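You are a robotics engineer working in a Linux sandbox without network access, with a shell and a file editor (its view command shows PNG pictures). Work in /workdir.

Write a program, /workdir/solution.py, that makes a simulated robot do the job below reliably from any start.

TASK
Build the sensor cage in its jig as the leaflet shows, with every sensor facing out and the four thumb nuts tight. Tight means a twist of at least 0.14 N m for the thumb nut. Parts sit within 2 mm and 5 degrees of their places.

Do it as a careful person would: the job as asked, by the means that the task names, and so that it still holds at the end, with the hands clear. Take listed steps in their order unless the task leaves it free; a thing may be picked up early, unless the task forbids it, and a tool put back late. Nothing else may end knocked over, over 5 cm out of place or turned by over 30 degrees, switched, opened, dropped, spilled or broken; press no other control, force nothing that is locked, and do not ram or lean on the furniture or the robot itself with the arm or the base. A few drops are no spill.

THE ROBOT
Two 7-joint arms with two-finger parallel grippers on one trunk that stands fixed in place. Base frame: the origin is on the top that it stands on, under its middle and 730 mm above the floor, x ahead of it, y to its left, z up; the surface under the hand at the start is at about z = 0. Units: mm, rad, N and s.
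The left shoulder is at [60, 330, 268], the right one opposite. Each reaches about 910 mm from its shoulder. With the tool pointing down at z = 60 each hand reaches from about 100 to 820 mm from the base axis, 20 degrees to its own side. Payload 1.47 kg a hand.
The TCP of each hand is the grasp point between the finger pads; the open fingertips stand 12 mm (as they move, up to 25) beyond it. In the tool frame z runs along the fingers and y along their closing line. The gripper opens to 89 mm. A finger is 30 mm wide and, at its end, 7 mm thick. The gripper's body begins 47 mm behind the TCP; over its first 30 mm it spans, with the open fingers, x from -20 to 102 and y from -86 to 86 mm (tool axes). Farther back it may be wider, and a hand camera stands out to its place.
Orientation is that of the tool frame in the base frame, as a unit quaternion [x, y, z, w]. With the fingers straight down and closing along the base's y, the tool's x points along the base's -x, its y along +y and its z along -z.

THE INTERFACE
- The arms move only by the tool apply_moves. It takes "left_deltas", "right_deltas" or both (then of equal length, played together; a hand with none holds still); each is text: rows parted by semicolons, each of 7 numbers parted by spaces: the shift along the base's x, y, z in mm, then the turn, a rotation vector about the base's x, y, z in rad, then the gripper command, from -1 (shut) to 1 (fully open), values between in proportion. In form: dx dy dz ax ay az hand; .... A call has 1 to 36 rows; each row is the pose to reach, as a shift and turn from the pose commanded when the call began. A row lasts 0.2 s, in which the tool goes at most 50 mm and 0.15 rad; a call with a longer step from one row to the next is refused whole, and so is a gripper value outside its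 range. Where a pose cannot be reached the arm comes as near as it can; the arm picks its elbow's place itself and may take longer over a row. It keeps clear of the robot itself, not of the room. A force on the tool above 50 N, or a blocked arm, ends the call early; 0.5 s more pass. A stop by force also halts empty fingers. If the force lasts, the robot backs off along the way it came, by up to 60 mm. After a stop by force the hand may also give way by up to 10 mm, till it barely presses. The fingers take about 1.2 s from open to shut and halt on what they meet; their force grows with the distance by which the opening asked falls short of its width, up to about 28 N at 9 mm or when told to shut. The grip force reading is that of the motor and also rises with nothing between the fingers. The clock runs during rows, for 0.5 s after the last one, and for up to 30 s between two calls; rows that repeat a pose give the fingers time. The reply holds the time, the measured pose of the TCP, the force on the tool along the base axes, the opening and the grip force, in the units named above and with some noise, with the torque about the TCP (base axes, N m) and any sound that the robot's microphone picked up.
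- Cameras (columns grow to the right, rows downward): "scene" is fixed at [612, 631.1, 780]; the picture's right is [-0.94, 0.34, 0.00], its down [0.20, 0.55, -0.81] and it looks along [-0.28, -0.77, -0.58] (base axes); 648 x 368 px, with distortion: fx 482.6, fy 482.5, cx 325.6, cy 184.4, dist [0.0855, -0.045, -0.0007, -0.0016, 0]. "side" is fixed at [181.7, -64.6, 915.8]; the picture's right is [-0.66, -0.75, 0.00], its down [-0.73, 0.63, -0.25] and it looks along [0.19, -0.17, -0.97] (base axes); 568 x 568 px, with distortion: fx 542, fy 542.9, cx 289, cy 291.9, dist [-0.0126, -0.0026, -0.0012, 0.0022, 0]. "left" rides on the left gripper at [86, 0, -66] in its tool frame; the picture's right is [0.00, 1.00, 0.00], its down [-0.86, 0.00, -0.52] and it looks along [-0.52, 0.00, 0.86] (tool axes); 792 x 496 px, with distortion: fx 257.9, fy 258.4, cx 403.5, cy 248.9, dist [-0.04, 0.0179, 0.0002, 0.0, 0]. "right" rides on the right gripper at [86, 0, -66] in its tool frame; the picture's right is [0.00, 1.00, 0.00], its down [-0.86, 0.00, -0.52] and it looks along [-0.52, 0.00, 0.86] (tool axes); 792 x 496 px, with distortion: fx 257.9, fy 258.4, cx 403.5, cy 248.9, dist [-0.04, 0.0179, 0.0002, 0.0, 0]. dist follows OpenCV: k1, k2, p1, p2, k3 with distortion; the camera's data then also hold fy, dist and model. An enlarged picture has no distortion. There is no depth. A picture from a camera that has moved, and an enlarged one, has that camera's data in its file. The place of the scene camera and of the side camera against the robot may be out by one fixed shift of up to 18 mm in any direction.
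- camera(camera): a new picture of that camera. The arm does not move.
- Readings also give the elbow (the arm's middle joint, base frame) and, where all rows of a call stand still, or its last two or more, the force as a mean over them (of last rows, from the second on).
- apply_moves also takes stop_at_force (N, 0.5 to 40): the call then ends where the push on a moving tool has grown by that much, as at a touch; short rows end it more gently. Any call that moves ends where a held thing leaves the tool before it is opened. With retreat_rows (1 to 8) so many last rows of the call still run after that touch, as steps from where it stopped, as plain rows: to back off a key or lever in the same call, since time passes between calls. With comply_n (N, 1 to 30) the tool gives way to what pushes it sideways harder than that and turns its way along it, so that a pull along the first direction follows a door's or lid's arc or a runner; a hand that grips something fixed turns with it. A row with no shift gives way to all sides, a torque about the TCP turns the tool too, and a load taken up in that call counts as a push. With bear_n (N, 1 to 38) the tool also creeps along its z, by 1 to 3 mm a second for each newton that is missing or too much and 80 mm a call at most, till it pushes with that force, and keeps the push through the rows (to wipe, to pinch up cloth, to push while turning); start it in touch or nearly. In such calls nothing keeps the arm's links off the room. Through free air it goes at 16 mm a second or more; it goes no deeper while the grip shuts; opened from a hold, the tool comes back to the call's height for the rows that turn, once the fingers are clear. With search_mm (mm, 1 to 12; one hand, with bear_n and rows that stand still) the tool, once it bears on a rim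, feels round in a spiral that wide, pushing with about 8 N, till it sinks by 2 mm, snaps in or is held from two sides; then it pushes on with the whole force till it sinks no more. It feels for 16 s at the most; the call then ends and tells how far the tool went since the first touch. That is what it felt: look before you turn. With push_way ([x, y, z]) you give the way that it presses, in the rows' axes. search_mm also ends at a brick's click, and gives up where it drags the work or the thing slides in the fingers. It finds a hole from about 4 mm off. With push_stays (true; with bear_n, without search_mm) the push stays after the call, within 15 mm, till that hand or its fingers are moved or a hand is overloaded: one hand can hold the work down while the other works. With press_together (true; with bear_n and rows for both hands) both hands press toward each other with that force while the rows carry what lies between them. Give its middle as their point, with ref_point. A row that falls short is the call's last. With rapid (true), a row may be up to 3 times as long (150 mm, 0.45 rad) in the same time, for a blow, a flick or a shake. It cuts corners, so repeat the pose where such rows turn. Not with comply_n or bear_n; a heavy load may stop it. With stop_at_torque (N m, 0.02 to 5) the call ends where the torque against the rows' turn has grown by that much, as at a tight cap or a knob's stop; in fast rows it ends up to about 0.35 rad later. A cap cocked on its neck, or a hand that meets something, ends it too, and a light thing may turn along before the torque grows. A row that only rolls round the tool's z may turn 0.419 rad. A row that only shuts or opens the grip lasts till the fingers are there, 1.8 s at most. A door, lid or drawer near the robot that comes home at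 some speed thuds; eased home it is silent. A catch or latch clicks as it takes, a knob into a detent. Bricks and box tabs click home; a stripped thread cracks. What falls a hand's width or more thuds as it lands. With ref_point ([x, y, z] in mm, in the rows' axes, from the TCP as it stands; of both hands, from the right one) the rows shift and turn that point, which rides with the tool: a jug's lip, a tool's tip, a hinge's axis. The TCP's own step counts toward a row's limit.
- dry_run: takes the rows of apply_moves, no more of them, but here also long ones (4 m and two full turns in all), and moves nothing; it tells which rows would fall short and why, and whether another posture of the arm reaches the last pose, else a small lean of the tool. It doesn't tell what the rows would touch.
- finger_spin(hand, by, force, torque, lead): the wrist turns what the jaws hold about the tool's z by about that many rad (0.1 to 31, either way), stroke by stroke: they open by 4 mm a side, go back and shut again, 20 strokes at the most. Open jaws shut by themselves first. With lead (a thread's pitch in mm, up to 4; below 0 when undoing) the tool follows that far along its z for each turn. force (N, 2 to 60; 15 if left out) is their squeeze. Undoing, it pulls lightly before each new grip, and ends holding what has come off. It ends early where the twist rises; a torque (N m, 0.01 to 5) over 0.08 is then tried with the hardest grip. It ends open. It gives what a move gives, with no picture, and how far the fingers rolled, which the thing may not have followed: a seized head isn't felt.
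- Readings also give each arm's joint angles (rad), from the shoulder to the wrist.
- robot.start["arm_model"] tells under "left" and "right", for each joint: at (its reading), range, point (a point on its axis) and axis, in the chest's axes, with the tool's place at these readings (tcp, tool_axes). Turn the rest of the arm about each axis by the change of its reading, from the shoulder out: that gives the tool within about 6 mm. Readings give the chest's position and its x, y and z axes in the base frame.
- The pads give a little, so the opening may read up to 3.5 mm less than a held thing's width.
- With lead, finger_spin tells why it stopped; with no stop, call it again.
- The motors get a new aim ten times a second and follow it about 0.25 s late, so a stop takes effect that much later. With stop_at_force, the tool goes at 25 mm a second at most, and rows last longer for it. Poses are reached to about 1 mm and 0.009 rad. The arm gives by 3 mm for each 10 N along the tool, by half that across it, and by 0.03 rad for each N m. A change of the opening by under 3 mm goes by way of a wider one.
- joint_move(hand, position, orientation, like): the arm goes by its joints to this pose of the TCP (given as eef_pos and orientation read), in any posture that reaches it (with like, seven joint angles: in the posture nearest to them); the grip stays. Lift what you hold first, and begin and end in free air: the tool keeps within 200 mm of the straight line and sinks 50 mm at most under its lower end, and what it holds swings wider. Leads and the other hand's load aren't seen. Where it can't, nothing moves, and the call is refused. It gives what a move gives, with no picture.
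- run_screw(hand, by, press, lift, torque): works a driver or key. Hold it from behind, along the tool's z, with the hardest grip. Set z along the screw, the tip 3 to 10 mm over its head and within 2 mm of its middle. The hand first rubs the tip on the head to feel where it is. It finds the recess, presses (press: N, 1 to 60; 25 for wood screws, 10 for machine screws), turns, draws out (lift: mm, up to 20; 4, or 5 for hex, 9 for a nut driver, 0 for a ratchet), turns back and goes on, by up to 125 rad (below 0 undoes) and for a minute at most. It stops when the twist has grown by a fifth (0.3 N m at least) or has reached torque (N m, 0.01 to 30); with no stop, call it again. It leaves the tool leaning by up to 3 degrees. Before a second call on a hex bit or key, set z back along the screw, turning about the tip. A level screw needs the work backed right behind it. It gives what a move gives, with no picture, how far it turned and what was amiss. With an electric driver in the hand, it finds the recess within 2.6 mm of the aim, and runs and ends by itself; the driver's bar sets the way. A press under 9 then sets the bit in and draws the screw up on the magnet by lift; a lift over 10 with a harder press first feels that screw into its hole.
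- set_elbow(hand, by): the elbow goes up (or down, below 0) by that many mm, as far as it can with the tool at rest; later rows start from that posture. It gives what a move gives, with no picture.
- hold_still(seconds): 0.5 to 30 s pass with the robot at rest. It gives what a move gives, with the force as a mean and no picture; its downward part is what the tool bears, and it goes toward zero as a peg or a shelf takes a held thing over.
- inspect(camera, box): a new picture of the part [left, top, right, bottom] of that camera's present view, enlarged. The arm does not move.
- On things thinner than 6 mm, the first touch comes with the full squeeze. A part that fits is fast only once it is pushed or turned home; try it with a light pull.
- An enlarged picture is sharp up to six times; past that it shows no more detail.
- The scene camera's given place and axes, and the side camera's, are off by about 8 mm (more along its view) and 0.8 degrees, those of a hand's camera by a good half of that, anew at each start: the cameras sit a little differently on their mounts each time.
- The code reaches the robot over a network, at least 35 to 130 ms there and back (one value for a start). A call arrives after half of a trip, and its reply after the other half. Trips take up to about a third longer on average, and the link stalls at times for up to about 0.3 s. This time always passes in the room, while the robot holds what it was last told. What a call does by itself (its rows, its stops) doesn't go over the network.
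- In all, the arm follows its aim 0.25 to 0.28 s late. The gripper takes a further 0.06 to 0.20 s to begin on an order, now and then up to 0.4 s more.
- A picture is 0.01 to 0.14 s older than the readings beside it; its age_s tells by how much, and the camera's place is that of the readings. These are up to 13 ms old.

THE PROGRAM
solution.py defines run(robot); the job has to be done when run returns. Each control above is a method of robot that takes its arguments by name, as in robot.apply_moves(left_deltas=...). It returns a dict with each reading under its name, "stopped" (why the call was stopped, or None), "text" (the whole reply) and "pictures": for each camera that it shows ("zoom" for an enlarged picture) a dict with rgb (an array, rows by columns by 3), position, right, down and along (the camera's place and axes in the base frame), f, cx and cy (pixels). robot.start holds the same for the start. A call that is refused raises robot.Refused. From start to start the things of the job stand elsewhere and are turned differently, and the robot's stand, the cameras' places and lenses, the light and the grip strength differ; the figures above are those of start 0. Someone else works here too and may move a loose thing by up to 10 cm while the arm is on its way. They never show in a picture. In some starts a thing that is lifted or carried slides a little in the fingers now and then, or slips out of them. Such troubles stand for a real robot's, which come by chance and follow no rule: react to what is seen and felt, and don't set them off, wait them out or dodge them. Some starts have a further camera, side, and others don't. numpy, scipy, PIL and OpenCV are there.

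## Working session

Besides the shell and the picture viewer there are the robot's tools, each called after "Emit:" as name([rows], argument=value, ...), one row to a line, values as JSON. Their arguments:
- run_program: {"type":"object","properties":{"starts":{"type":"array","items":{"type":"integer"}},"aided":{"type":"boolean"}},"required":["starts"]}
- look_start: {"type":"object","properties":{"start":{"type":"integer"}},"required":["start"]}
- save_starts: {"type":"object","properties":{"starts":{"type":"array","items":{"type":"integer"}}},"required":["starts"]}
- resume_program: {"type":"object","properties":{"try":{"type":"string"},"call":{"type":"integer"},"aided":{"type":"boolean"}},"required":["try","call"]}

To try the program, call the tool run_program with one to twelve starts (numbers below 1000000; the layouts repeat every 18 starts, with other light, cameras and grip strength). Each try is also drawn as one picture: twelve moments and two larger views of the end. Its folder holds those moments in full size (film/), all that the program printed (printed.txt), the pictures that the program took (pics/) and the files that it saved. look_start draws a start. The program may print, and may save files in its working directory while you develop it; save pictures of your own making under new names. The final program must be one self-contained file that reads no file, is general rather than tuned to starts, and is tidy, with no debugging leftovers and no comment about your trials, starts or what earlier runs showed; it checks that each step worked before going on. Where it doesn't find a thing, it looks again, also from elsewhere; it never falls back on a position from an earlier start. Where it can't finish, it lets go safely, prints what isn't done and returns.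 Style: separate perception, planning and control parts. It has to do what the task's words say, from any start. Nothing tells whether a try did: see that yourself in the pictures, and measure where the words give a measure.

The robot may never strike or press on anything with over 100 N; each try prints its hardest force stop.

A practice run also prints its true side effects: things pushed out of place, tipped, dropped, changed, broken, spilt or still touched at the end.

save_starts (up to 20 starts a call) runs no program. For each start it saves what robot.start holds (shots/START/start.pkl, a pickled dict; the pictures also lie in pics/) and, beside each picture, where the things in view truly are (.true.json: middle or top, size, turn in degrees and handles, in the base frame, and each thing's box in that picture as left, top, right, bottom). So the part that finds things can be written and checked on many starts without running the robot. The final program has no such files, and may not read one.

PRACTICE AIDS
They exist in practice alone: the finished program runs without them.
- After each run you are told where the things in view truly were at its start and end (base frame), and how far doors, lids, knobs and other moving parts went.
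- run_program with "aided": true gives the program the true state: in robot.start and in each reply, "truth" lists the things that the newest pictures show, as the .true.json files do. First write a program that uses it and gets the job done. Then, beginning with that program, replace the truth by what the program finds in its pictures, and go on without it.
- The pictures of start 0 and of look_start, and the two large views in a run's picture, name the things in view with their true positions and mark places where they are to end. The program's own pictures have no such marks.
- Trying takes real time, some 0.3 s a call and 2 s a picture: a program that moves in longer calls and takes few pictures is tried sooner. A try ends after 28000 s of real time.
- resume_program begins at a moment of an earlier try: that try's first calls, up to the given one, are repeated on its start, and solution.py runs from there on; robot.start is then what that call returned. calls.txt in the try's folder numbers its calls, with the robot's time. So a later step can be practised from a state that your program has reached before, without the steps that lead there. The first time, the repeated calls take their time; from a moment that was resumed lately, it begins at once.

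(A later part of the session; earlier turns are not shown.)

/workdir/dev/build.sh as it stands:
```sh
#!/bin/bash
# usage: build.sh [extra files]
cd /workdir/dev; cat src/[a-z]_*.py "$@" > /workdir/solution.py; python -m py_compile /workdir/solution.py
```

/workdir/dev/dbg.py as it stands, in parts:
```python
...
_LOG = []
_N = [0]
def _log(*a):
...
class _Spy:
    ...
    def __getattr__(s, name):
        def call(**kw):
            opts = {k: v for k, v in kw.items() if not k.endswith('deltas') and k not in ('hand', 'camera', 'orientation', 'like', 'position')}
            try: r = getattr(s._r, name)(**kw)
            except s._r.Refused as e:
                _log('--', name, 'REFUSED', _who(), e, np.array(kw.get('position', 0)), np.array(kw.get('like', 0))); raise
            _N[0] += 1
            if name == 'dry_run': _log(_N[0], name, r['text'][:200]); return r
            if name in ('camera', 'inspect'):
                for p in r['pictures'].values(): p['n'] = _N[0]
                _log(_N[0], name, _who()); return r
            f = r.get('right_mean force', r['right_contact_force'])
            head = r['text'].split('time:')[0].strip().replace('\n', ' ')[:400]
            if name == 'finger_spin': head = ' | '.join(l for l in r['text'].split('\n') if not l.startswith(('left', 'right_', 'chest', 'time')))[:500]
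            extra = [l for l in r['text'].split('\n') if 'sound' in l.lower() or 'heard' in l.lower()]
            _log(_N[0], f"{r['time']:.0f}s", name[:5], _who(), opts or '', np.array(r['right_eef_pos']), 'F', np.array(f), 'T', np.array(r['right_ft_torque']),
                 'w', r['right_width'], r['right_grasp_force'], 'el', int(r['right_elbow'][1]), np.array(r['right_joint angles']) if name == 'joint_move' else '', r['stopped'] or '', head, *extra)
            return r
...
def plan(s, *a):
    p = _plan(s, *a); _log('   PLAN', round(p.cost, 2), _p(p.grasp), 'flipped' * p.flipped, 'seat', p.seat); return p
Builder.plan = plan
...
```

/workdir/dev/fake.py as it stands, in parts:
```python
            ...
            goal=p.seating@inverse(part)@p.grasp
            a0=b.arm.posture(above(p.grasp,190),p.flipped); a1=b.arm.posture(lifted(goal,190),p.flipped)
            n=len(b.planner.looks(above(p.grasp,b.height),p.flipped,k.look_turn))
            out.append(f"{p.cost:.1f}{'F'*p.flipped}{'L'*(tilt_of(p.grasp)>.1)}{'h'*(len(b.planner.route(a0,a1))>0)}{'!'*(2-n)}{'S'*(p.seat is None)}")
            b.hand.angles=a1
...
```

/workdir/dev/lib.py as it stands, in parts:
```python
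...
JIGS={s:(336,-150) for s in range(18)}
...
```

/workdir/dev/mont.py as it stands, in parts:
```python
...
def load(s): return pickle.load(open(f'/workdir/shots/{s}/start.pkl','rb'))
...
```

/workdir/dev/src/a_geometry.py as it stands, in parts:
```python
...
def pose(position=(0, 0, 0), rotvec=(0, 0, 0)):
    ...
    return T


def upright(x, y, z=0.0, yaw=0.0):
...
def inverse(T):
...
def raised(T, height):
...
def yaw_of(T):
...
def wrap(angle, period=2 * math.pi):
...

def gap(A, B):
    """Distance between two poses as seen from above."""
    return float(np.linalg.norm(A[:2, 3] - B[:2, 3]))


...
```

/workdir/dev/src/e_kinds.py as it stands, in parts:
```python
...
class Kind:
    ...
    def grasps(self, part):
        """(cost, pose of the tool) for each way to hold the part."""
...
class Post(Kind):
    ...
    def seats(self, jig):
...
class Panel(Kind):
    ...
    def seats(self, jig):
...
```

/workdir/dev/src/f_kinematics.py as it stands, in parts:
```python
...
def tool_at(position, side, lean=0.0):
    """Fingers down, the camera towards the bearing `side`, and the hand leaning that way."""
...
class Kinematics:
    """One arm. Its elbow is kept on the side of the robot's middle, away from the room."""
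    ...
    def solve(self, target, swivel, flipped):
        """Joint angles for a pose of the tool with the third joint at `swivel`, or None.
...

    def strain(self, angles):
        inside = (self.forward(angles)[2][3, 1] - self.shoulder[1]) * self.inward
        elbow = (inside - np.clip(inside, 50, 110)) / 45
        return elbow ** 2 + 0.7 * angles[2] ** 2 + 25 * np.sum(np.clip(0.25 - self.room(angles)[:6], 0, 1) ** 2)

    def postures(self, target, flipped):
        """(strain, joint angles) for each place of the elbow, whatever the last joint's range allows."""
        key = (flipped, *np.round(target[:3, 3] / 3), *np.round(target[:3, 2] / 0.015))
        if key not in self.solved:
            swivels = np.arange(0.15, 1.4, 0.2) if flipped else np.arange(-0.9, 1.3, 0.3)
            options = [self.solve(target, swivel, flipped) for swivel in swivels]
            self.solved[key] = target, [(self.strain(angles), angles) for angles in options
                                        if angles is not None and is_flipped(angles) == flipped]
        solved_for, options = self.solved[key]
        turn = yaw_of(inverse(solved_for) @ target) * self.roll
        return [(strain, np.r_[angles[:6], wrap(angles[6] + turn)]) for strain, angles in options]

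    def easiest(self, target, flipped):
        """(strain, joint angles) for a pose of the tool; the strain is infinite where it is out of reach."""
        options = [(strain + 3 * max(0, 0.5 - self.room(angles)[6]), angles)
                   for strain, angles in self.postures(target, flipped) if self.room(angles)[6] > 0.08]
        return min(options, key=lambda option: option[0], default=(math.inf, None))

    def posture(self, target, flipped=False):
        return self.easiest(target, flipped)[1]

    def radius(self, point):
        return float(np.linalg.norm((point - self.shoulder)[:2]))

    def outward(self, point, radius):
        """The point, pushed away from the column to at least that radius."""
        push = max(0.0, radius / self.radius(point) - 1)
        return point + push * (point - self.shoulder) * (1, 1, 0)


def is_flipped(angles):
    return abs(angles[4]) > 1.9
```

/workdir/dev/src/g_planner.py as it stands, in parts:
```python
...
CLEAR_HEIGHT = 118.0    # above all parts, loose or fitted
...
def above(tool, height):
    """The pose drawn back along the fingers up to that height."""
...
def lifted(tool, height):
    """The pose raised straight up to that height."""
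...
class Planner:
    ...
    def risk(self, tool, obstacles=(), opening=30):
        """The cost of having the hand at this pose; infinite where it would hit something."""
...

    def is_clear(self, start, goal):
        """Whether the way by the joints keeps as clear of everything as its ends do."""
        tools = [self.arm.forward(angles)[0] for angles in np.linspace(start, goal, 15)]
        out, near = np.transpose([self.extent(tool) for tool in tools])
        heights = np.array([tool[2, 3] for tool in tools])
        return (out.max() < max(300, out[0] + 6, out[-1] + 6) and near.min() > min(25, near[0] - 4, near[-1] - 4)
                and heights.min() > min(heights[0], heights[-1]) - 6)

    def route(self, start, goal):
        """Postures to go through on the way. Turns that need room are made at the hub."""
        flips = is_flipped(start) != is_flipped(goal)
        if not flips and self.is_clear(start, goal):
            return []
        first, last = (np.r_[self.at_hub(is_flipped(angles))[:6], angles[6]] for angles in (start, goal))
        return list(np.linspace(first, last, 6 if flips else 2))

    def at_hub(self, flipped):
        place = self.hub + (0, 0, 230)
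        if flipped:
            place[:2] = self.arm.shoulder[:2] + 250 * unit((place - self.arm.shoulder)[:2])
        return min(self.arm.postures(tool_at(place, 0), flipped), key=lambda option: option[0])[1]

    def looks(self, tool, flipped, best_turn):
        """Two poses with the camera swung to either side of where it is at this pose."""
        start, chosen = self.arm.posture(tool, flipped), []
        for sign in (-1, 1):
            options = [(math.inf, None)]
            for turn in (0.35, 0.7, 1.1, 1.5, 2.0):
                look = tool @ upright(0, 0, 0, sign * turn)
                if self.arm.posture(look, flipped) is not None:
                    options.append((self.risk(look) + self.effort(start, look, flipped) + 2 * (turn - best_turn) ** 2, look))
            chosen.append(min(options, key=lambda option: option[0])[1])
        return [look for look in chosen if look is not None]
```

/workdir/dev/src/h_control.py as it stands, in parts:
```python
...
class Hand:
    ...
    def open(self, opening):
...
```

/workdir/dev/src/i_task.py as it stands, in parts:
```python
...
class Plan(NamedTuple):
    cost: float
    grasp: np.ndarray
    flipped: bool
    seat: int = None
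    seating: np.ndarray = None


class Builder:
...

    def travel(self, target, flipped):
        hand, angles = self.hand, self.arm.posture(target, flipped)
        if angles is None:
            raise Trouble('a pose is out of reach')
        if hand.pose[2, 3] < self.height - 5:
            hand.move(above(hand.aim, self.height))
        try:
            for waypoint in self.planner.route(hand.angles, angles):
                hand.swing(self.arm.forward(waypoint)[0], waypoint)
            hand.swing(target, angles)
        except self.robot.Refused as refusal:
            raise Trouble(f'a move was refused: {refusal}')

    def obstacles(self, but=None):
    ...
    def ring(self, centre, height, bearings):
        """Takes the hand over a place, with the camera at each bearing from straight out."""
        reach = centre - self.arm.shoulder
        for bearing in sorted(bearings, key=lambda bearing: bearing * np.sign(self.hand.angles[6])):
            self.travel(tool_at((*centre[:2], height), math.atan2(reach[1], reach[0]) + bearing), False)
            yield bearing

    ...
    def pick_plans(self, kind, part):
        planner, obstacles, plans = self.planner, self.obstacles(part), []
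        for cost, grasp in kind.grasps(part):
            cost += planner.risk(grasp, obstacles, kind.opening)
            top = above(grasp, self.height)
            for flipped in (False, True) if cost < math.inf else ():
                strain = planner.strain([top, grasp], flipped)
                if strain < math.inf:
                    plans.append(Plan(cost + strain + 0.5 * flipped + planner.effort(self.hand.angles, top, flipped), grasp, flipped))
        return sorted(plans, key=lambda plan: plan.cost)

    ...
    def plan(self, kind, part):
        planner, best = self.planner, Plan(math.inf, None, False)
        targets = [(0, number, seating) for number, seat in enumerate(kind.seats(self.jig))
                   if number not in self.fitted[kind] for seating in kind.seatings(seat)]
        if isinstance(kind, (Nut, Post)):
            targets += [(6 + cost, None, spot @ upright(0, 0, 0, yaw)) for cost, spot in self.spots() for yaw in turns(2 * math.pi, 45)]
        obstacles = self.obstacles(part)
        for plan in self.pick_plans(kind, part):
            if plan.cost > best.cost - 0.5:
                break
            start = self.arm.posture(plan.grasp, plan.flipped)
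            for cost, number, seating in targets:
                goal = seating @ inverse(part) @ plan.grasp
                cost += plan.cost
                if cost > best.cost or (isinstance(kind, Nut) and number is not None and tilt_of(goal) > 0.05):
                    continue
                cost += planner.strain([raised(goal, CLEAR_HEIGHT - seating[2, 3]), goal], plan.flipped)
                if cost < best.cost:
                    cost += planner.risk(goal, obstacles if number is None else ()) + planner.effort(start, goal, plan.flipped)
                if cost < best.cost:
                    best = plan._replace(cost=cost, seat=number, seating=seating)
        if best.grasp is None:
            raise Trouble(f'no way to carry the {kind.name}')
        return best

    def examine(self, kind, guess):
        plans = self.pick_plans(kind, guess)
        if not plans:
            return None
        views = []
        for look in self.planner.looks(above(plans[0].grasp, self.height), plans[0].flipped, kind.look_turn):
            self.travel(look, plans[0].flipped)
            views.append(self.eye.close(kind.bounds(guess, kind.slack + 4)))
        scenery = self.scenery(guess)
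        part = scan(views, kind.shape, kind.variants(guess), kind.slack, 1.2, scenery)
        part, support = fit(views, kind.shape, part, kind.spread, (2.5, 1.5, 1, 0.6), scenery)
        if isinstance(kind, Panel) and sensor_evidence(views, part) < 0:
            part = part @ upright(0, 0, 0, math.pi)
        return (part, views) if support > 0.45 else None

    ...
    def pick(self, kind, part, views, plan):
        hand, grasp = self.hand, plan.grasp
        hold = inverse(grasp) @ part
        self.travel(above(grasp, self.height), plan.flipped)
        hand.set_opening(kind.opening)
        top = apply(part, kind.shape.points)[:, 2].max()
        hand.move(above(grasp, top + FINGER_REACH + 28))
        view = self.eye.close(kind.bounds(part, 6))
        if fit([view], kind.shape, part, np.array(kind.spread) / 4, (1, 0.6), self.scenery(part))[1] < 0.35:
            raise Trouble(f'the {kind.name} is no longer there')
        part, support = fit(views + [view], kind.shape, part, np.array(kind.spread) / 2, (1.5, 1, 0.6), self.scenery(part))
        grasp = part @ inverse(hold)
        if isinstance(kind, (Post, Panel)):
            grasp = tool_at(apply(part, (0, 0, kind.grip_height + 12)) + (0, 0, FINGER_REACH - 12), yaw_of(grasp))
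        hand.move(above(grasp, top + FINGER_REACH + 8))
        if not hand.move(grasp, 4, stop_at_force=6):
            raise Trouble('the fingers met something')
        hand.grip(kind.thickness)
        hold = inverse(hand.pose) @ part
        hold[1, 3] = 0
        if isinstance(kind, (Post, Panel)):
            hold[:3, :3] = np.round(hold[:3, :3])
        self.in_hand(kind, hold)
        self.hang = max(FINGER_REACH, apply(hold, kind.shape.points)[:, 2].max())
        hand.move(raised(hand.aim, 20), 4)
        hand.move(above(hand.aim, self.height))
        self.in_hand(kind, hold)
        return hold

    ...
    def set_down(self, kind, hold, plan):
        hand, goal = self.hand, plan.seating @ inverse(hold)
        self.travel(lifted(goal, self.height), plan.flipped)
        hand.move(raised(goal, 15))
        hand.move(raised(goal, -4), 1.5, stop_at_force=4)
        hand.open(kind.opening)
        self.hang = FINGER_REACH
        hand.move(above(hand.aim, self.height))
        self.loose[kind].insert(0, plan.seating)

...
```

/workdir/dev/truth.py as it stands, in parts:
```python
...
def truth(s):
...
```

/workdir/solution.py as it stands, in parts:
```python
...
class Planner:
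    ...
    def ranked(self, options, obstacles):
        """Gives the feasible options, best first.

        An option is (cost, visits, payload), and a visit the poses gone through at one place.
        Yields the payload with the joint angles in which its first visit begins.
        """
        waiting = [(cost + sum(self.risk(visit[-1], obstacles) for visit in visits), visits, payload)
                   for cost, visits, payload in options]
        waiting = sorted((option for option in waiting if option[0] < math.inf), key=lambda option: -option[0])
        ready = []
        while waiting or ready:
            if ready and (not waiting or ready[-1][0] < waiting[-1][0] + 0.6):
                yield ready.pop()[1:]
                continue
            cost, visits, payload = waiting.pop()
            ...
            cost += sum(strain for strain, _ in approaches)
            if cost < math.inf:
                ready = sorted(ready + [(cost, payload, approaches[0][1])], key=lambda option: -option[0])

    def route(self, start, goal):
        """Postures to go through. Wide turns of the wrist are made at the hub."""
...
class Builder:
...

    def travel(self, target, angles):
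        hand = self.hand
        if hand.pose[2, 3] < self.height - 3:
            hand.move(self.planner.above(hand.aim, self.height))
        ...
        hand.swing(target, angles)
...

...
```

```bash
cd /workdir/dev; cat > t11.py <<'E'
from lib import *
st=pickle.load(open('/workdir/shots/8/start.pkl','rb'))
K=Kinematics(st,'right')
print([ (t['centre'],t['yaw']) for t in truth(8) if t['name']=='sensor panel'])
for fl in (False,True):
  print('flipped',fl)
  for z in (30,80,130,190,230):
    row=[]
    for r in (120,135,150,170,190,210,240,300,450,560,640):
        o=K.postures(tool_at((60+r,-330,z),0),fl)
        row.append(f"{r}:{min(o,key=lambda a:a[0])[0]:.1f}/{len(o)}" if o else f'{r}:--')
    print(z,*row)
for fl in (False,True):
  for pos in ((434,-549,80),(292,-350,90),(192,-306,90),(200,-500,90),(230,-140,90)):
    print(fl,pos,*[f"{K.easiest(tool_at(pos,math.radians(a)),fl)[0]:.1f}" for a in range(-180,180,15)])
E
python t11.py
```

```text
[([327.0, -563.0, 41.0], -83.0), ([362.0, -558.0, 41.0], -83.0), ([398.0, -554.0, 41.0], -83.0), ([434.0, -549.0, 41.0], -83.0)]
flipped False
30 120:-- 135:-- 150:-- 170:-- 190:-- 210:1.5/3 240:0.7/8 300:0.7/8 450:0.3/8 560:0.1/8 640:0.1/8
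80 120:-- 135:-- 150:-- 170:11.9/1 190:4.1/3 210:1.1/8 240:0.4/8 300:0.3/8 450:0.4/8 560:0.2/8 640:0.2/8
130 120:-- 135:-- 150:-- 170:1.1/7 190:0.7/7 210:0.4/7 240:0.1/7 300:0.1/7 450:0.9/8 560:0.3/8 640:0.2/8
190 120:1.0/3 135:0.5/5 150:0.3/5 170:0.1/5 190:0.1/5 210:0.1/5 240:0.1/5 300:0.1/7 450:1.2/8 560:0.3/8 640:0.3/8
230 120:1.2/3 135:1.2/3 150:0.8/3 170:0.3/5 190:0.1/5 210:0.1/5 240:0.1/5 300:0.1/7 450:0.9/8 560:0.3/8 640:0.3/8
flipped True
30 120:0.4/4 135:0.4/5 150:0.6/4 170:1.5/2 190:4.1/1 210:3.3/3 240:3.0/6 300:3.0/6 450:3.1/6 560:2.2/6 640:--
80 120:0.3/4 135:0.2/5 150:0.2/5 170:0.4/5 190:0.6/4 210:0.9/3 240:-- 300:3.6/5 450:3.5/6 560:2.1/6 640:--
130 120:0.2/3 135:0.3/3 150:0.2/4 170:0.2/4 190:0.4/4 210:0.4/3 240:0.9/3 300:4.4/3 450:3.5/6 560:1.7/7 640:--
190 120:0.3/2 135:0.3/2 150:0.4/3 170:0.2/3 190:0.3/3 210:0.4/4 240:0.6/3 300:-- 450:3.5/6 560:-- 640:--
230 120:0.6/2 135:0.3/2 150:0.4/2 170:0.5/2 190:0.2/3 210:0.4/3 240:0.4/3 300:1.8/1 450:3.5/6 560:-- 640:--
False (434, -549, 80) 2.1 2.1 2.1 2.1 2.1 2.1 2.1 2.1 2.1 2.1 2.1 2.1 2.1 2.1 2.1 2.1 2.1 2.1 2.1 2.1 2.8 4.8 3.2 2.5
False (292, -350, 90) 0.9 0.5 0.4 0.4 0.4 0.4 0.4 0.4 0.4 0.4 0.4 0.4 0.4 0.4 0.4 0.4 0.4 0.4 0.4 0.4 0.4 0.6 1.4 1.7
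False (192, -306, 90) inf inf inf inf inf inf inf inf inf inf inf inf inf inf inf inf inf inf inf inf inf inf inf inf
False (200, -500, 90) 0.7 0.7 0.7 0.7 0.7 0.7 0.7 0.7 0.7 0.7 0.7 0.7 0.7 0.7 0.7 0.7 0.7 0.7 0.7 0.7 0.8 1.6 1.4 0.7
False (230, -140, 90) 1.7 2.0 1.3 1.0 0.8 0.8 0.8 0.8 0.8 0.8 0.8 0.8 0.8 0.8 0.8 0.8 0.8 0.8 0.8 0.8 0.8 0.8 0.8 0.9
True (434, -549, 80) 15.8 15.8 15.8 15.8 15.8 15.8 15.8 15.8 15.8 16.2 17.0 24.1 16.6 15.8 15.8 15.8 15.8 15.8 15.8 15.8 15.8 15.8 15.8 15.8
True (292, -350, 90) 2.0 2.0 2.0 2.0 2.0 2.0 2.0 2.0 2.0 2.3 3.1 inf 2.9 2.1 2.0 2.0 2.0 2.0 2.0 2.0 2.0 2.0 2.0 2.0
True (192, -306, 90) 0.2 0.2 0.2 0.2 0.2 0.2 0.2 0.2 0.2 0.4 1.1 1.2 0.7 0.2 0.2 0.2 0.2 0.2 0.2 0.2 0.2 0.2 0.2 0.2
True (200, -500, 90) 1.5 1.5 1.5 1.5 1.5 1.8 2.6 3.7 2.4 1.6 1.5 1.5 1.5 1.5 1.5 1.5 1.5 1.5 1.5 1.5 1.5 1.5 1.5 1.5
True (230, -140, 90) inf inf inf inf inf inf inf inf inf inf inf inf inf inf inf inf inf inf inf inf inf inf inf inf
```

```bash
cd /workdir/dev; head -c 3000 ../runs/007_start11/printed.txt; cat > t11.py <<'E'
from lib import *
class R: Refused=RuntimeError
R.start=pickle.load(open(f'/workdir/shots/8/start.pkl','rb'))
b=Builder(R); b.jig=upright(*JIGS[8]); b.planner.middle=b.jig[:3,3]
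k=b.kinds[1]; part=upright(434,-549,6,math.radians(-83)); b.hand.angles=b.planner.at_hub(False)
for c,g in k.grasps(part):
    print(b.planner.risk(g,b.obstacles(part),16),[b.arm.easiest(x,False) for x in (above(g,b.height),g)])
    for seat in k.seats(b.jig):
        goal=seat@inverse(part)@g
        print('   ',goal[:3,3],b.planner.risk(goal),[b.arm.easiest(x,False) for x in (raised(goal,103),goal)])
E
python t11.py
```

```text
[ 330.2 -259.9  300.5    0.4   -0.    -0. ] [-0.562, -0.864, 0.548, 2.407, 0.407, 1.52, 2.539] [-88.5, -205.2, 492.4] 1.64 1.8
[ 399.5  -260.    299.5     1.57    0.      0.  ] [-0.347, -0.508, 0.44, 2.262, 0.213, 1.351, 1.569] [-26.6, -273.5, 549.4] 2.84 1.56
[ 399.8  -260.3   300.5     3.14   -0.     -0.  ] [-0.024, -0.461, 0.185, 2.265, 0.084, 1.33, 0.122] [-24.9, -317.0, 552.0] 2.07 1.69
[ 329.8  -260.7   300.5     4.71   -0.     -0.  ] [0.326, -0.702, -0.052, 2.433, -0.037, 1.405, -1.274] [-79.3, -381.0, 524.5] 2.19 1.34
[ 329.2 -330.3  301.1    3.6    0.    -0. ] [-0.023, -0.735, 0.012, 2.45, 0.012, 1.422, -0.473] [-98.0, -324.7, 520.7] 2.24 1.7
99 -449 1.57 0 right hand would fall short: row 2, 3 (row 2: the arm would meet the robot's body; short by 29.0 mm and 0.349 rad; no clear posture reaches the last pose from here; it does with the tool turned by [0.506, 0.157, 0.0] rad about the base axes) 0.66
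99 -449 1.57 0.3 right hand would fall short: row 3 (row 3: the arm would meet the robot's body; short by 116.0 mm and 0.0 rad; no clear posture reaches the last pose from here; it does with the tool turned by [0.244, 0.087, 0.0] rad about the base axes) 0.54
99 -449 1.57 0.5 right hand would fall short: row 3 (row 3: the arm would meet the robot's body; short by 23.0 mm and 0.0 rad; another posture of the arm reaches the last pose) 1.05
99 -449 3.14 0 right hand would fall short: row 2, 3 (row 2: the arm would meet the robot's body; short by 11.0 mm and 0.035 rad; another posture of the arm reaches the last pose) 0.42
99 -449 3.14 0.3 every row is in reach 0.18
99 -449 3.14 0.5 every row is in reach 0.18
168 -457 1.57 0 right hand would fall short: row 3 (row 3: joint 2, 4 at its end (1 is at the shoulder); short by 20.0 mm and 0.0 rad; another posture of the arm reaches the last pose) 0.67
168 -457 1.57 0.3 every row is in reach 0.25
168 -457 1.57 0.5 every row is in reach 0.19
168 -457 3.14 0 right hand would fall short: row 3 (row 3: joint 2, 4 at its end (1 is at the shoulder); short by 23.0 mm and 0.0 rad; another posture of the arm reaches the last pose) 0.42
168 -457 3.14 0.3 every row is in reach 0.18
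168 -457 3.14 0.5 every row is in reach 0.2
185 -357 1.57 0 right hand would fall short: row 2, 3 (row 2: the arm would meet the robot's body; short by 16.0 mm and 0.192 rad; no clear posture reaches the last pose from here) 0.41
185 -357 1.57 0.3 right hand would fall short: row 2, 3 (row 2: the arm would meet the robot's body; short by 3.0 mm and 0.035 rad; no clear posture reaches the last pose from here; it does with the tool turned by [0.105, 0.506, 0.0] rad about the base axes) 0.61
185 -357 1.57 0.5 right hand would fall short: row 3 (row 3: the arm would meet the robot's body; short by 95.0 mm and 0.0 rad; no clear posture reaches the last pose from here; it does with the tool turned by [0.105, 0.506, 0.0] rad about the base axes) 0.52
185 -357 3.14 0 right hand would fall short: row 3 (row 3: the arm would meet the robot's body3.658119770542738 [(np.float64(1.8407898717480127), array([-1.75, -0.13,  1.2 ,  2.27,  0.15,  0.92,  0.8 ])), (np.float64(2.1604610383698692), array([ 0.37,  0.19, -0.9 ,  2.36,  0.23,  0.68,  0.75]))]
    [ 336.  -306.    93.5] 0.0 [(np.float64(0.06299999999999988), array([-0.24, -0.69,  0.3 ,  2.7 ,  0.21,  1.12, -0.1 ])), (np.float64(0.2519999999999996), array([-0.44, -0.51,  0.6 ,  2.88,  0.42,  0.74, -0.22]))]
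    [ 292.  -350.    93.5] 0.0 [(np.float64(0.06299999999999988), array([-0.43, -0.91,  0.3 ,  2.81,  0.25,  1.23, -1.89])), (np.float64(0.38555120256964237), array([-0.32, -0.68,  0.3 ,  3.02,  0.26,  0.79, -1.84]))]
    [ 336.  -394.    93.5] 0.0 [(np.float64(0.5918740834529165), array([-0.56, -0.66,  0.3 ,  2.69,  0.21,  1.1 ,  2.73])), (np.float64(0.4528507906734099), array([-0.76, -0.48,  0.6 ,  2.86,  0.4 ,  0.73,  2.62]))]
    [ 380.  -350.    93.5] 0.0 [(np.float64(0.06299999999999988), array([-0.39, -0.51,  0.3 ,  2.59,  0.17,  1.05,  1.37])), (np.float64(0.2519999999999996), array([-0.63, -0.31,  0.6 ,  2.74,  0.28,  0.68,  1.3 ]))]
0.7531133389294073 [(np.float64(1.8407898717480127), array([-1.75, -0.13,  1.2 ,  2.27,  0.15,  0.92, -2.34])), (np.float64(2.1604610383698692), array([ 0.37,  0.19, -0.9 ,  2.36,  0.23,  0.68, -2.4 ]))]
    [ 336.  -306.    93.5] 0.0 [(np.float64(1.1613840860565279), array([-0.59, -0.8 ,  0.6 ,  2.69,  0.45,  1.2 ,  2.82])), (np.float64(1.2481589907557677), array([-0.71, -0.63,  0.9 ,  2.85,  0.67,  0.84,  2.73]))]
    [ 292.  -350.    93.5] 0.0 [(np.float64(0.06299999999999988), array([-0.43, -0.91,  0.3 ,  2.81,  0.25,  1.23,  1.25])), (np.float64(0.38555120256964237), array([-0.32, -0.68,  0.3 ,  3.02,  0.26,  0.79,  1.3 ]))]
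    [ 336.  -394.    93.5] 0.0 [(np.float64(0.06299999999999988), array([-0.56, -0.66,  0.3 ,  2.69,  0.21,  1.1 , -0.41])), (np.float64(0.06344106402644849), array([-0.49, -0.42,  0.3 ,  2.87,  0.19,  0.69, -0.37]))]
    [ 380.  -350.    93.5] 0.0 [(np.float64(0.06299999999999988), array([-0.39, -0.51,  0.3 ,  2.59,  0.17,  1.05, -1.78])), (np.float64(0.2519999999999996), array([-0.63, -0.31,  0.6 ,  2.74,  0.28,  0.68, -1.84]))]
```

```bash
cd /workdir/dev; python - <<'E'
p='src/f_kinematics.py'; s=open(p).read()
a=s.index("    def postures("); b=s.index("    def radius(")
s=s[:a]+'''    def postures(self, target, flipped):
        """{swivel: (strain, joint angles)} for a pose of the tool, without regard to the last joint's range."""
        key = (flipped, *np.round(target[:3, 3] / 3), *np.round(target[:3, 2] / 0.015))
        if key not in self.solved:
            swivels = np.arange(0.15, 1.4, 0.2) if flipped else np.arange(-0.6, 1.3, 0.3)
            options = {swivel: self.solve(target, swivel, flipped) for swivel in swivels}
            self.solved[key] = target, {swivel: (self.strain(angles), angles) for swivel, angles in options.items()
                                        if angles is not None and is_flipped(angles) == flipped}
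        solved_for, options = self.solved[key]
        turn = yaw_of(inverse(solved_for) @ target) * self.roll
        return {swivel: (strain, np.r_[angles[:6], wrap(angles[6] + turn)]) for swivel, (strain, angles) in options.items()}

    def approach(self, poses, flipped):
        """(strain, first joint angles) for going through the poses in one posture; (inf, None) if there is none."""
        options, best = [], (math.inf, None)
        for target in poses:
            options.append(self.postures(target, flipped))
            if not options[-1]:
                return best
        for swivel in set.intersection(*map(set, options)):
            strains, postures = zip(*(option[swivel] for option in options))
            room = min(self.room(angles)[6] for angles in postures)
            strain = max(strains) + 3 * max(0, 0.5 - room)
            if room > 0.08 and np.ptp(postures, axis=0).max() < 2 and strain < best[0]:
                best = strain, postures[0]
        return best

    def posture(self, target, flipped=False):
        return self.approach([target], flipped)[1]

'''+s[b:]
s=s.replace("np.clip(inside, 50, 110)","np.clip(inside, 10, 110)")
s=s.replace("return abs(angles[4]) > 1.9","return angles[4] < -1.9")
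s=s.replace("if angles is not None and is_flipped(angles) == flipped}","if angles is not None and is_flipped(angles) == flipped and angles[4] < 1.9}")
open(p,'w').write(s)

p='src/g_planner.py'; s=open(p).read()
a=s.index("    def strain("); b=s.index("    def is_clear(")
s=s[:a]+'''    def visit(self, poses, start, flip_cost=2.0):
        """(cost, first joint angles) for going through the poses, coming from the posture `start`."""
        best = (math.inf, None)
        for flipped in (is_flipped(start), not is_flipped(start)):
            extra = flip_cost * (flipped != is_flipped(start)) + 0.5 * flipped
            strain, angles = self.arm.approach(poses, flipped) if extra < best[0] else (math.inf, None)
            if angles is not None:
                best = min(best, (extra + strain + 0.15 * abs(angles[6] - start[6]), angles), key=first)
        return best

'''+s[b:]
s=s.replace("        return min(self.arm.postures(tool_at(place, 0), flipped), key=lambda option: option[0])[1]","        return min(self.arm.postures(tool_at(place, 0), flipped).values(), key=first)[1]")
s=s.replace("first, last = (np.r_","begin, end = (np.r_").replace("np.linspace(first, last,","np.linspace(begin, end,")
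a=s.index("    def looks(")
s=s[:a]+'''    def looks(self, tool, start, best_turn):
        """Two (pose, joint angles) with the camera swung to either side of where it is at this pose."""
        chosen = []
        for sign in (-1, 1):
            options = []
            for turn in (0.35, 0.7, 1.1, 1.5, 2.0):
                look = tool @ upright(0, 0, 0, sign * turn)
                cost, angles = self.visit([look], start, 6)
                options.append((cost + self.risk(look) + 2 * (turn - best_turn) ** 2, look, angles))
            chosen.append(min(options, key=first))
        return [(look, angles) for cost, look, angles in chosen if cost < math.inf]


'''
open(p,'w').write(s)

p='src/a_geometry.py'; s=open(p).read()
s=s.replace("def gap(A, B):","def first(items):\n    return items[0]\n\n\ndef gap(A, B):")
open(p,'w').write(s)

p='src/i_task.py'; s=open(p).read()
s=s.replace("""    flipped: bool
    seat: int = None
    seating: np.ndarray = None
""","""    angles: np.ndarray
    seat: int = None
    seating: np.ndarray = None
    seat_angles: np.ndarray = None
""")
s=s.replace("""    def travel(self, target, flipped):
        hand, angles = self.hand, self.arm.posture(target, flipped)
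""","""    def travel(self, target, angles):
        hand = self.hand
""")
s=s.replace("""            self.travel(tool_at((*centre[:2], height), math.atan2(reach[1], reach[0]) + bearing), False)
""","""            target = tool_at((*centre[:2], height), math.atan2(reach[1], reach[0]) + bearing)
            self.travel(target, self.arm.posture(target))
""")
a=s.index("            top = above(grasp, self.height)\n"); b=s.index("        return sorted(plans")
s=s[:a]+"""            if cost < math.inf:
                effort, angles = planner.visit([above(grasp, self.height), grasp], self.hand.angles)
                plans += [Plan(cost + effort, grasp, angles)] if angles is not None else []
"""+s[b:]
s=s.replace("            start = self.arm.posture(plan.grasp, plan.flipped)\n","")
a=s.index("                cost += planner.strain("); b=s.index("        if best.grasp is None")
s=s[:a]+"""                effort, angles = planner.visit([raised(goal, CLEAR_HEIGHT - seating[2, 3]), goal], plan.angles, 4)
                cost += effort
                if cost < best.cost:
                    cost += planner.risk(goal, obstacles if number is None else ())
                if cost < best.cost:
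                    best = plan._replace(cost=cost, seat=number, seating=seating, seat_angles=angles)
"""+s[b:]
s=s.replace("""        for look in self.planner.looks(above(plans[0].grasp, self.height), plans[0].flipped, kind.look_turn):
            self.travel(look, plans[0].flipped)""","""        for look in self.planner.looks(above(plans[0].grasp, self.height), plans[0].angles, kind.look_turn):
            self.travel(*look)""")
s=s.replace("self.travel(above(grasp, self.height), plan.flipped)","self.travel(above(grasp, self.height), plan.angles)")
s=s.replace("self.travel(lifted(goal, self.height), plan.flipped)","self.travel(lifted(goal, self.height), plan.seat_angles)")
s=s.replace("Plan(math.inf, None, False)","Plan(math.inf, None, None)")
open(p,'w').write(s)
s=open('fake.py').read()
s=s.replace("a0=b.arm.posture(above(p.grasp,190),p.flipped); a1=b.arm.posture(lifted(goal,190),p.flipped)","a0,a1=p.angles,p.seat_angles").replace("p.flipped,k.look","a0,k.look").replace("{'F'*p.flipped}","{'F'*int(is_flipped(a0))}{'f'*int(is_flipped(a1))}")
open('fake.py','w').write(s)
s=open('dbg.py').read()
s=s.replace("'flipped' * p.flipped","p.angles, p.seat_angles")
open('dbg.py','w').write(s)
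E
export OMP_NUM_THREADS=1; (timeout 500 python fake.py 0 1 2 3 4 5 6 7 8 > /tmp/a.txt 2>&1 & timeout 500 python fake.py 9 10 11 12 13 14 15 16 17 > /tmp/b.txt 2>&1; wait); cat /tmp/a.txt /tmp/b.txt
```

```text
0 | 1.3 0.3 2.0 0.7 | 0.6 1.2 2.3 4.9 | 4.8L | 0.5 0.2 0.5 13.5FfLS 2.3 15s
1 | 1.1 0.2 2.2 0.7 | 2.2 1.1 1.3 1.9 | 1.4 | 0.1 1.3 6.7 1.1 16s
2 | 1.8 0.4 2.7 0.7 | 1.8 1.2 1.7 2.7 | 11.2Fh | 0.1 0.2 0.3 0.5 9s
3 | 0.4 0.2 1.1 0.4 | 3.5 1.9 1.5 1.9 | 0.2 | 0.8 1.8 0.4 2.3 12s
4 | 0.2 0.2 0.6 0.4 | 0.3 0.5 1.6 3.5 | 1.9L | 2.0 2.0 4.1 9.4LS 0.3 15s
5 | 0.3 0.2 0.6 0.4 | 0.8 0.5 0.6 1.1 | 2.7L | 1.3 0.3 0.4 1.3 15s
6 | 0.9 0.3 1.4 0.5 | 0.7 0.5 0.6 1.2 | 5.3L | 1.2 0.3 0.3 1.7 15s
7 | 0.5 0.1 1.0 0.3 | 0.6 1.0 0.8 2.0 | 1.7L | 9.1LS 0.1 2.8 1.3 1.9 20s
8 | 1.2 0.3 2.0 0.9 | 1.4 1.4 2.7 4.5 | 2.1L | 0.1 10.9Ff 9.5LS 0.2 0.3 20s
9 | 0.8 0.1 2.3 1.0 | 0.7 0.6 1.5 3.2 | 2.8L | 1.8 7.1LS 0.1 1.1 0.9 22s
10 | 0.8 0.2 2.3 1.2 | 1.5 1.7 3.3 6.3 | 2.8L | 0.1 11.6 6.2Ff 13.8FfLS 2.3 19s
11 | 1.1 0.8 2.8 5.6fh | 3.1 1.3 3.8 6.6fh | 5.4Ff | 2.2 3.1 2.3 1.8 11s
12 | 0.6 0.4 5.7fh 7.7fh | 4.7 2.8 5.5 8.1fh | 4.3Ffh | 3.3 5.0 1.6 4.9Ff 17s
13 | 1.7 1.9 6.0fh 8.3fh | 2.8 6.4fh 9.3fh 11.2fh | 7.6FfL | 2.5 21.1FLhS 0.5 6.4fh 8.2fh 20s
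14 | 0.2 0.2 0.6 0.4 | 0.6 0.8 1.4 2.8 | 1.4L | 1.4 0.6 0.4 2.4 16s
15 | 0.5 0.2 1.1 0.4 | 0.7 0.6 1.2 2.4 | 2.0L | 0.5 3.1 0.3 1.5 14s
16 | 2.8 0.7 5.0 2.3 | 0.7 0.5 0.8 1.9 | 5.6L | 0.1 0.3 1.1 5.1 18s
17 | 1.3 0.2 2.5 1.1 | 0.7 1.0 2.4 4.4 | 4.9L | 1.4 4.1 2.4 0.5 16s
```

```bash
cd /workdir/dev; python - <<'E'
s=open('dbg.py').read()
s=s.replace("            _N[0] += 1\n","            _N[0] += 1\n            if _N[0] > _LIMIT: raise RuntimeError('limit')\n").replace("_N = [0]","_N = [0]; _LIMIT = 5000")
open('dbg.py','w').write(s)
E
echo "_LIMIT = 62" > x3.py; ./build.sh dbg.py x3.py
```

```text
(no output)
```

Emit:
run_program(starts=[13])

```text
start 13: the program ran to its end; ended at 112 s after 63 calls; force stops 0; side effects: none; picture: runs/012_start13/film.png
truly, at the start (base frame, mm): corner post middle [220.0, -169.0, 46.0], turned -71.0 degrees; sensor panel middle [332.0, -472.0, 41.0], turned -96.0 degrees; corner post middle [235.0, -214.0, 46.0], turned -71.0 degrees; sensor panel middle [368.0, -476.0, 41.0], turned -96.0 degrees; corner post middle [269.0, -152.0, 46.0], turned -71.0 degrees; sensor panel middle [404.0, -480.0, 41.0], turned -96.0 degrees; corner post middle [284.0, -198.0, 46.0], turned -71.0 degrees; sensor panel middle [440.0, -484.0, 41.0], turned -96.0 degrees; slip ring panel middle [6.0, -526.0, 17.0], turned -130.0 degrees; thumb nut middle [366.0, -350.0, 6.0], turned -20.0 degrees; thumb nut middle [31.0, -238.0, 6.0], turned -100.0 degrees; thumb nut middle [427.0, -224.0, 6.0], turned 168.0 degrees; thumb nut middle [362.0, -188.0, 6.0], turned -126.0 degrees; panel rack middle [389.0, -478.0, 10.0], turned -96.0 degrees; tape measure middle [416.0, -635.0, 33.0], turned -170.0 degrees; cage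 leaflet middle [593.0, -338.0, 133.0], turned -91.0 degrees
truly, at the end (base frame, mm): corner post middle [220.0, -169.0, 46.0], turned -72.0 degrees; sensor panel middle [332.0, -472.0, 41.0], turned -96.0 degrees; corner post middle [280.0, -394.0, 48.0], turned -90.0 degrees; sensor panel middle [368.0, -476.0, 41.0], turned -96.0 degrees; corner post middle [269.0, -152.0, 46.0], turned -72.0 degrees; sensor panel middle [404.0, -480.0, 41.0], turned -96.0 degrees; corner post middle [284.0, -198.0, 46.0], turned -72.0 degrees; sensor panel middle [440.0, -484.0, 41.0], turned -96.0 degrees; slip ring panel middle [6.0, -526.0, 17.0], turned -130.0 degrees; thumb nut middle [366.0, -350.0, 6.0], turned -20.0 degrees; thumb nut middle [31.0, -238.0, 6.0], turned -100.0 degrees; thumb nut middle [427.0, -224.0, 6.0], turned 168.0 degrees; thumb nut middle [362.0, -188.0, 6.0], turned -126.0 degrees; peg board middle [206.0, -199.0, 12.0], turned -72.0 degrees; purple blade fuse middle [241.0, -12.0, 19.0], turned -90.0 degrees; orange blade fuse middle [175.0, -12.0, 19.0], turned -90.0 degrees
ew = self.eye.close(kind.bounds(part, 6))
  File "solution.py", line 367, in close
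    picture = self.robot.inspect(camera=self.hand.name, box=frame)['pictures']['zoom']
              ~~~~~~~~~~~~~~~~~~^^^^^^^^^^^^^^^^^^^^^^^^^^^^^^^^^^
  File "solution.py", line 1425, in call
    if _N[0] > _LIMIT: raise RuntimeError('limit')
                       ^^^^^^^^^^^^^^^^^^^^^^^^^^^
RuntimeError: limit

real 140 s; cpu 26 troubles 0
```

```bash
cd /workdir/dev; W=170 ./lg 012_start13 20 62 " joint "; ./build.sh dbg.py
```

```text
 CAL 6 [236.6 -348.93 0.] yaw -0.1 up [0. 0.] mount [-2.32 1.55 -2.06] [-0.05 -0.19 -0.04] sup 0.84
 CAL 5 [236.37 -349.33 0.] yaw -0.1 up [0. 0.] mount [-3.66 2.13 -1.67] [0.13 -0.04 0.05] sup 0.83
 FIT 1 post find>examine [33, 35] [235.39 -213.28 7.7] yaw 18.9 up [0.12 -0.11] moved [-0.83 0.69 -0.3] [0.14 0.09 3.86] sup 0.89
 PLAN 1.81 [235.54 -213.41 78.7] yaw -71.1 up [0.12 -0.11] [-0.07 -1.13 0.6 2.9 0.56 1.34 1.31] [-0.28 -0.88 0. 2.85 0. 1.18 1.29] seat 3
37 71s apply pick [235.2 -213.7 136.6] F [0.9 0.1 -0.2] T [0.03 0.03 -0.02] w 27.5 0.0 el -291 
 FIT 2 post pick [38] [235.2 -212.79 7.86] yaw 18.4 up [0.04 0.02] moved [-0.02 0.53 0.16] [-0.15 -0.04 -0.48] sup 0.94
 FIT 3 post pick [33, 35, 38] [235.38 -213.24 7.9] yaw 18.7 up [0.1 -0.13] moved [-0. 0.04 0.19] [0.01 -0.03 -0.19] sup 0.88
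39 73s apply pick [234.9 -213.8 116.9] F [-0.4 0. -0.4] T [0.04 0. -0.02] w 27.5 0.0 el -294 
40 76s apply pick sf6 [235.2 -213.4 78.6] F [-0.3 0.4 0.4] T [0.03 -0.02 -0.03] w 27.5 0.0 el -328 
41 77s apply pick [235.2 -213.4 78.4] F [-0.03 0.12 -0.15] T [0.02 0.03 -0.01] w 14.6 27.3 el -328 
 FIT 4 post pick>in_hand [42] [235.2 -212.63 7.22] yaw 18.6 up [0. 0.61] moved [-0.52 -0.28 0.53] [-0.14 0.68 -0.07] sup 0.97
43 80s apply pick [235.2 -213.4 99.1] F [0.6 -0.5 0.] T [-0.01 -0.01 0.] w 14.6 27.7 el -335 
44 81s apply pick [234.6 -214.6 188.] F [0. -0.3 0.2] T [-0.01 0.01 -0.04] w 14.6 28.2 el -334 
 FIT 5 post pick>in_hand [45] [234.8 -213.61 116.56] yaw 18.5 up [0. 0.53] moved [-0.53 -0.34 0.49] [-0.08 0.6 -0.07] sup 0.97
47 84s apply place [280.6 -393.6 176.] F [-0.8 1. 0.5] T [0.01 0.02 0.01] w 14.6 27.8 el -276 
 FIT 6 post place>in_hand [48] [280.91 -393.08 105.5] yaw 0.1 up [0.13 0.49] moved [-0.5 -0.4 0.34] [-0.03 0.52 -0.06] sup 0.93
49 86s apply place [280.2 -393.1 170.6] F [0.1 0.5 -0.3] T [-0.01 -0.02 0.] w 14.6 28.1 el -277 
50 86s apply place [280.7 -393.7 169.1] F [-1. -0.5 -0.5] T [0.02 -0.01 -0.03] w 14.6 27.8 el -278 
51 90s apply place sf5 [280.8 -393.5 160.1] F [-0.1 -0.6 -0.3] T [-0.01 0. -0.04] w 14.6 27.9 el -277 
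52 94s apply place sf12 [280.4 -393.8 88.9] F [0.2 -0.4 -0.2] T [-0.01 -0.02 0.01] w 14.6 28.1 el -288 
53 98s apply place sf10 [280.9 -393.9 80.3] F [-2.9 -1.1 8.] T [-0.02 0.06 0.04] w 14.6 27.8 el -292 
54 100s apply place [280.7 -393.9 80.3] F [0.08 -0.01 0.01] T [0. 0.02 -0.03] w 28.1 0.1 el -293 
55 101s apply place [279.8 -393.5 168.9] F [0.4 0.1 0.] T [0. -0.02 -0.01] w 28.1 0.0 el -273 
 FIT 7 post place [56] [281.06 -393.01 9.61] yaw -0.1 up [-0.22 -0.01] moved [0.81 0.44 -0.89] [0.01 -0.22 0.08] sup 0.68
 FIT 8 post find>examine [58, 60] [220.27 -168.2 8.13] yaw 19.0 up [0.07 -0.1] moved [-0.01 0.34 0.13] [0.11 0.04 4.03] sup 0.91
 PLAN 1.85 [220.35 -168.32 79.12] yaw -71.0 up [0.07 -0.1] [-0.34 -1.44 0.9 2.8 0.89 1.65 1.16] [-0.22 -0.96 0.3 2.85 0.26 1.24 1.44] seat 0
62 112s apply pick [220.9 -169.3 136.4] F [-0.2 -0.8 -0.1] T [-0.02 0. 0.02] w 28.1 0.1 el -193 
Traceback (most recent call last):
 File "solution.py", line 1477, in run
 try: _run(_Spy(robot))
 ~~~~^^^^^^^^^^^^^
 File "solution.py", line 1398, in run
 Builder(robot).build()
 ~~~~~~~~~~~~~~~~~~~~^^
 File "solution.py", line 1386, in build
 hold = self.pick(kind, part, views, plan)
 File "solution.py", line 1305, in pick
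 view = self.eye.close(kind.bounds(part, 6))
 File "solution.py", line 367, in close
 picture = self.robot.inspect(camera=self.hand.name, box=frame)['pictures']['zoom']
 ~~~~~~~~~~~~~~~~~~^^^^^^^^^^^^^^^^^^^^^^^^^^^^^^^^^^
 File "solution.py", line 1425, in call
 if _N[0] > _LIMIT: raise RuntimeError('limit')
 ^^^^^^^^^^^^^^^^^^^^^^^^^^^
RuntimeError: limit
```

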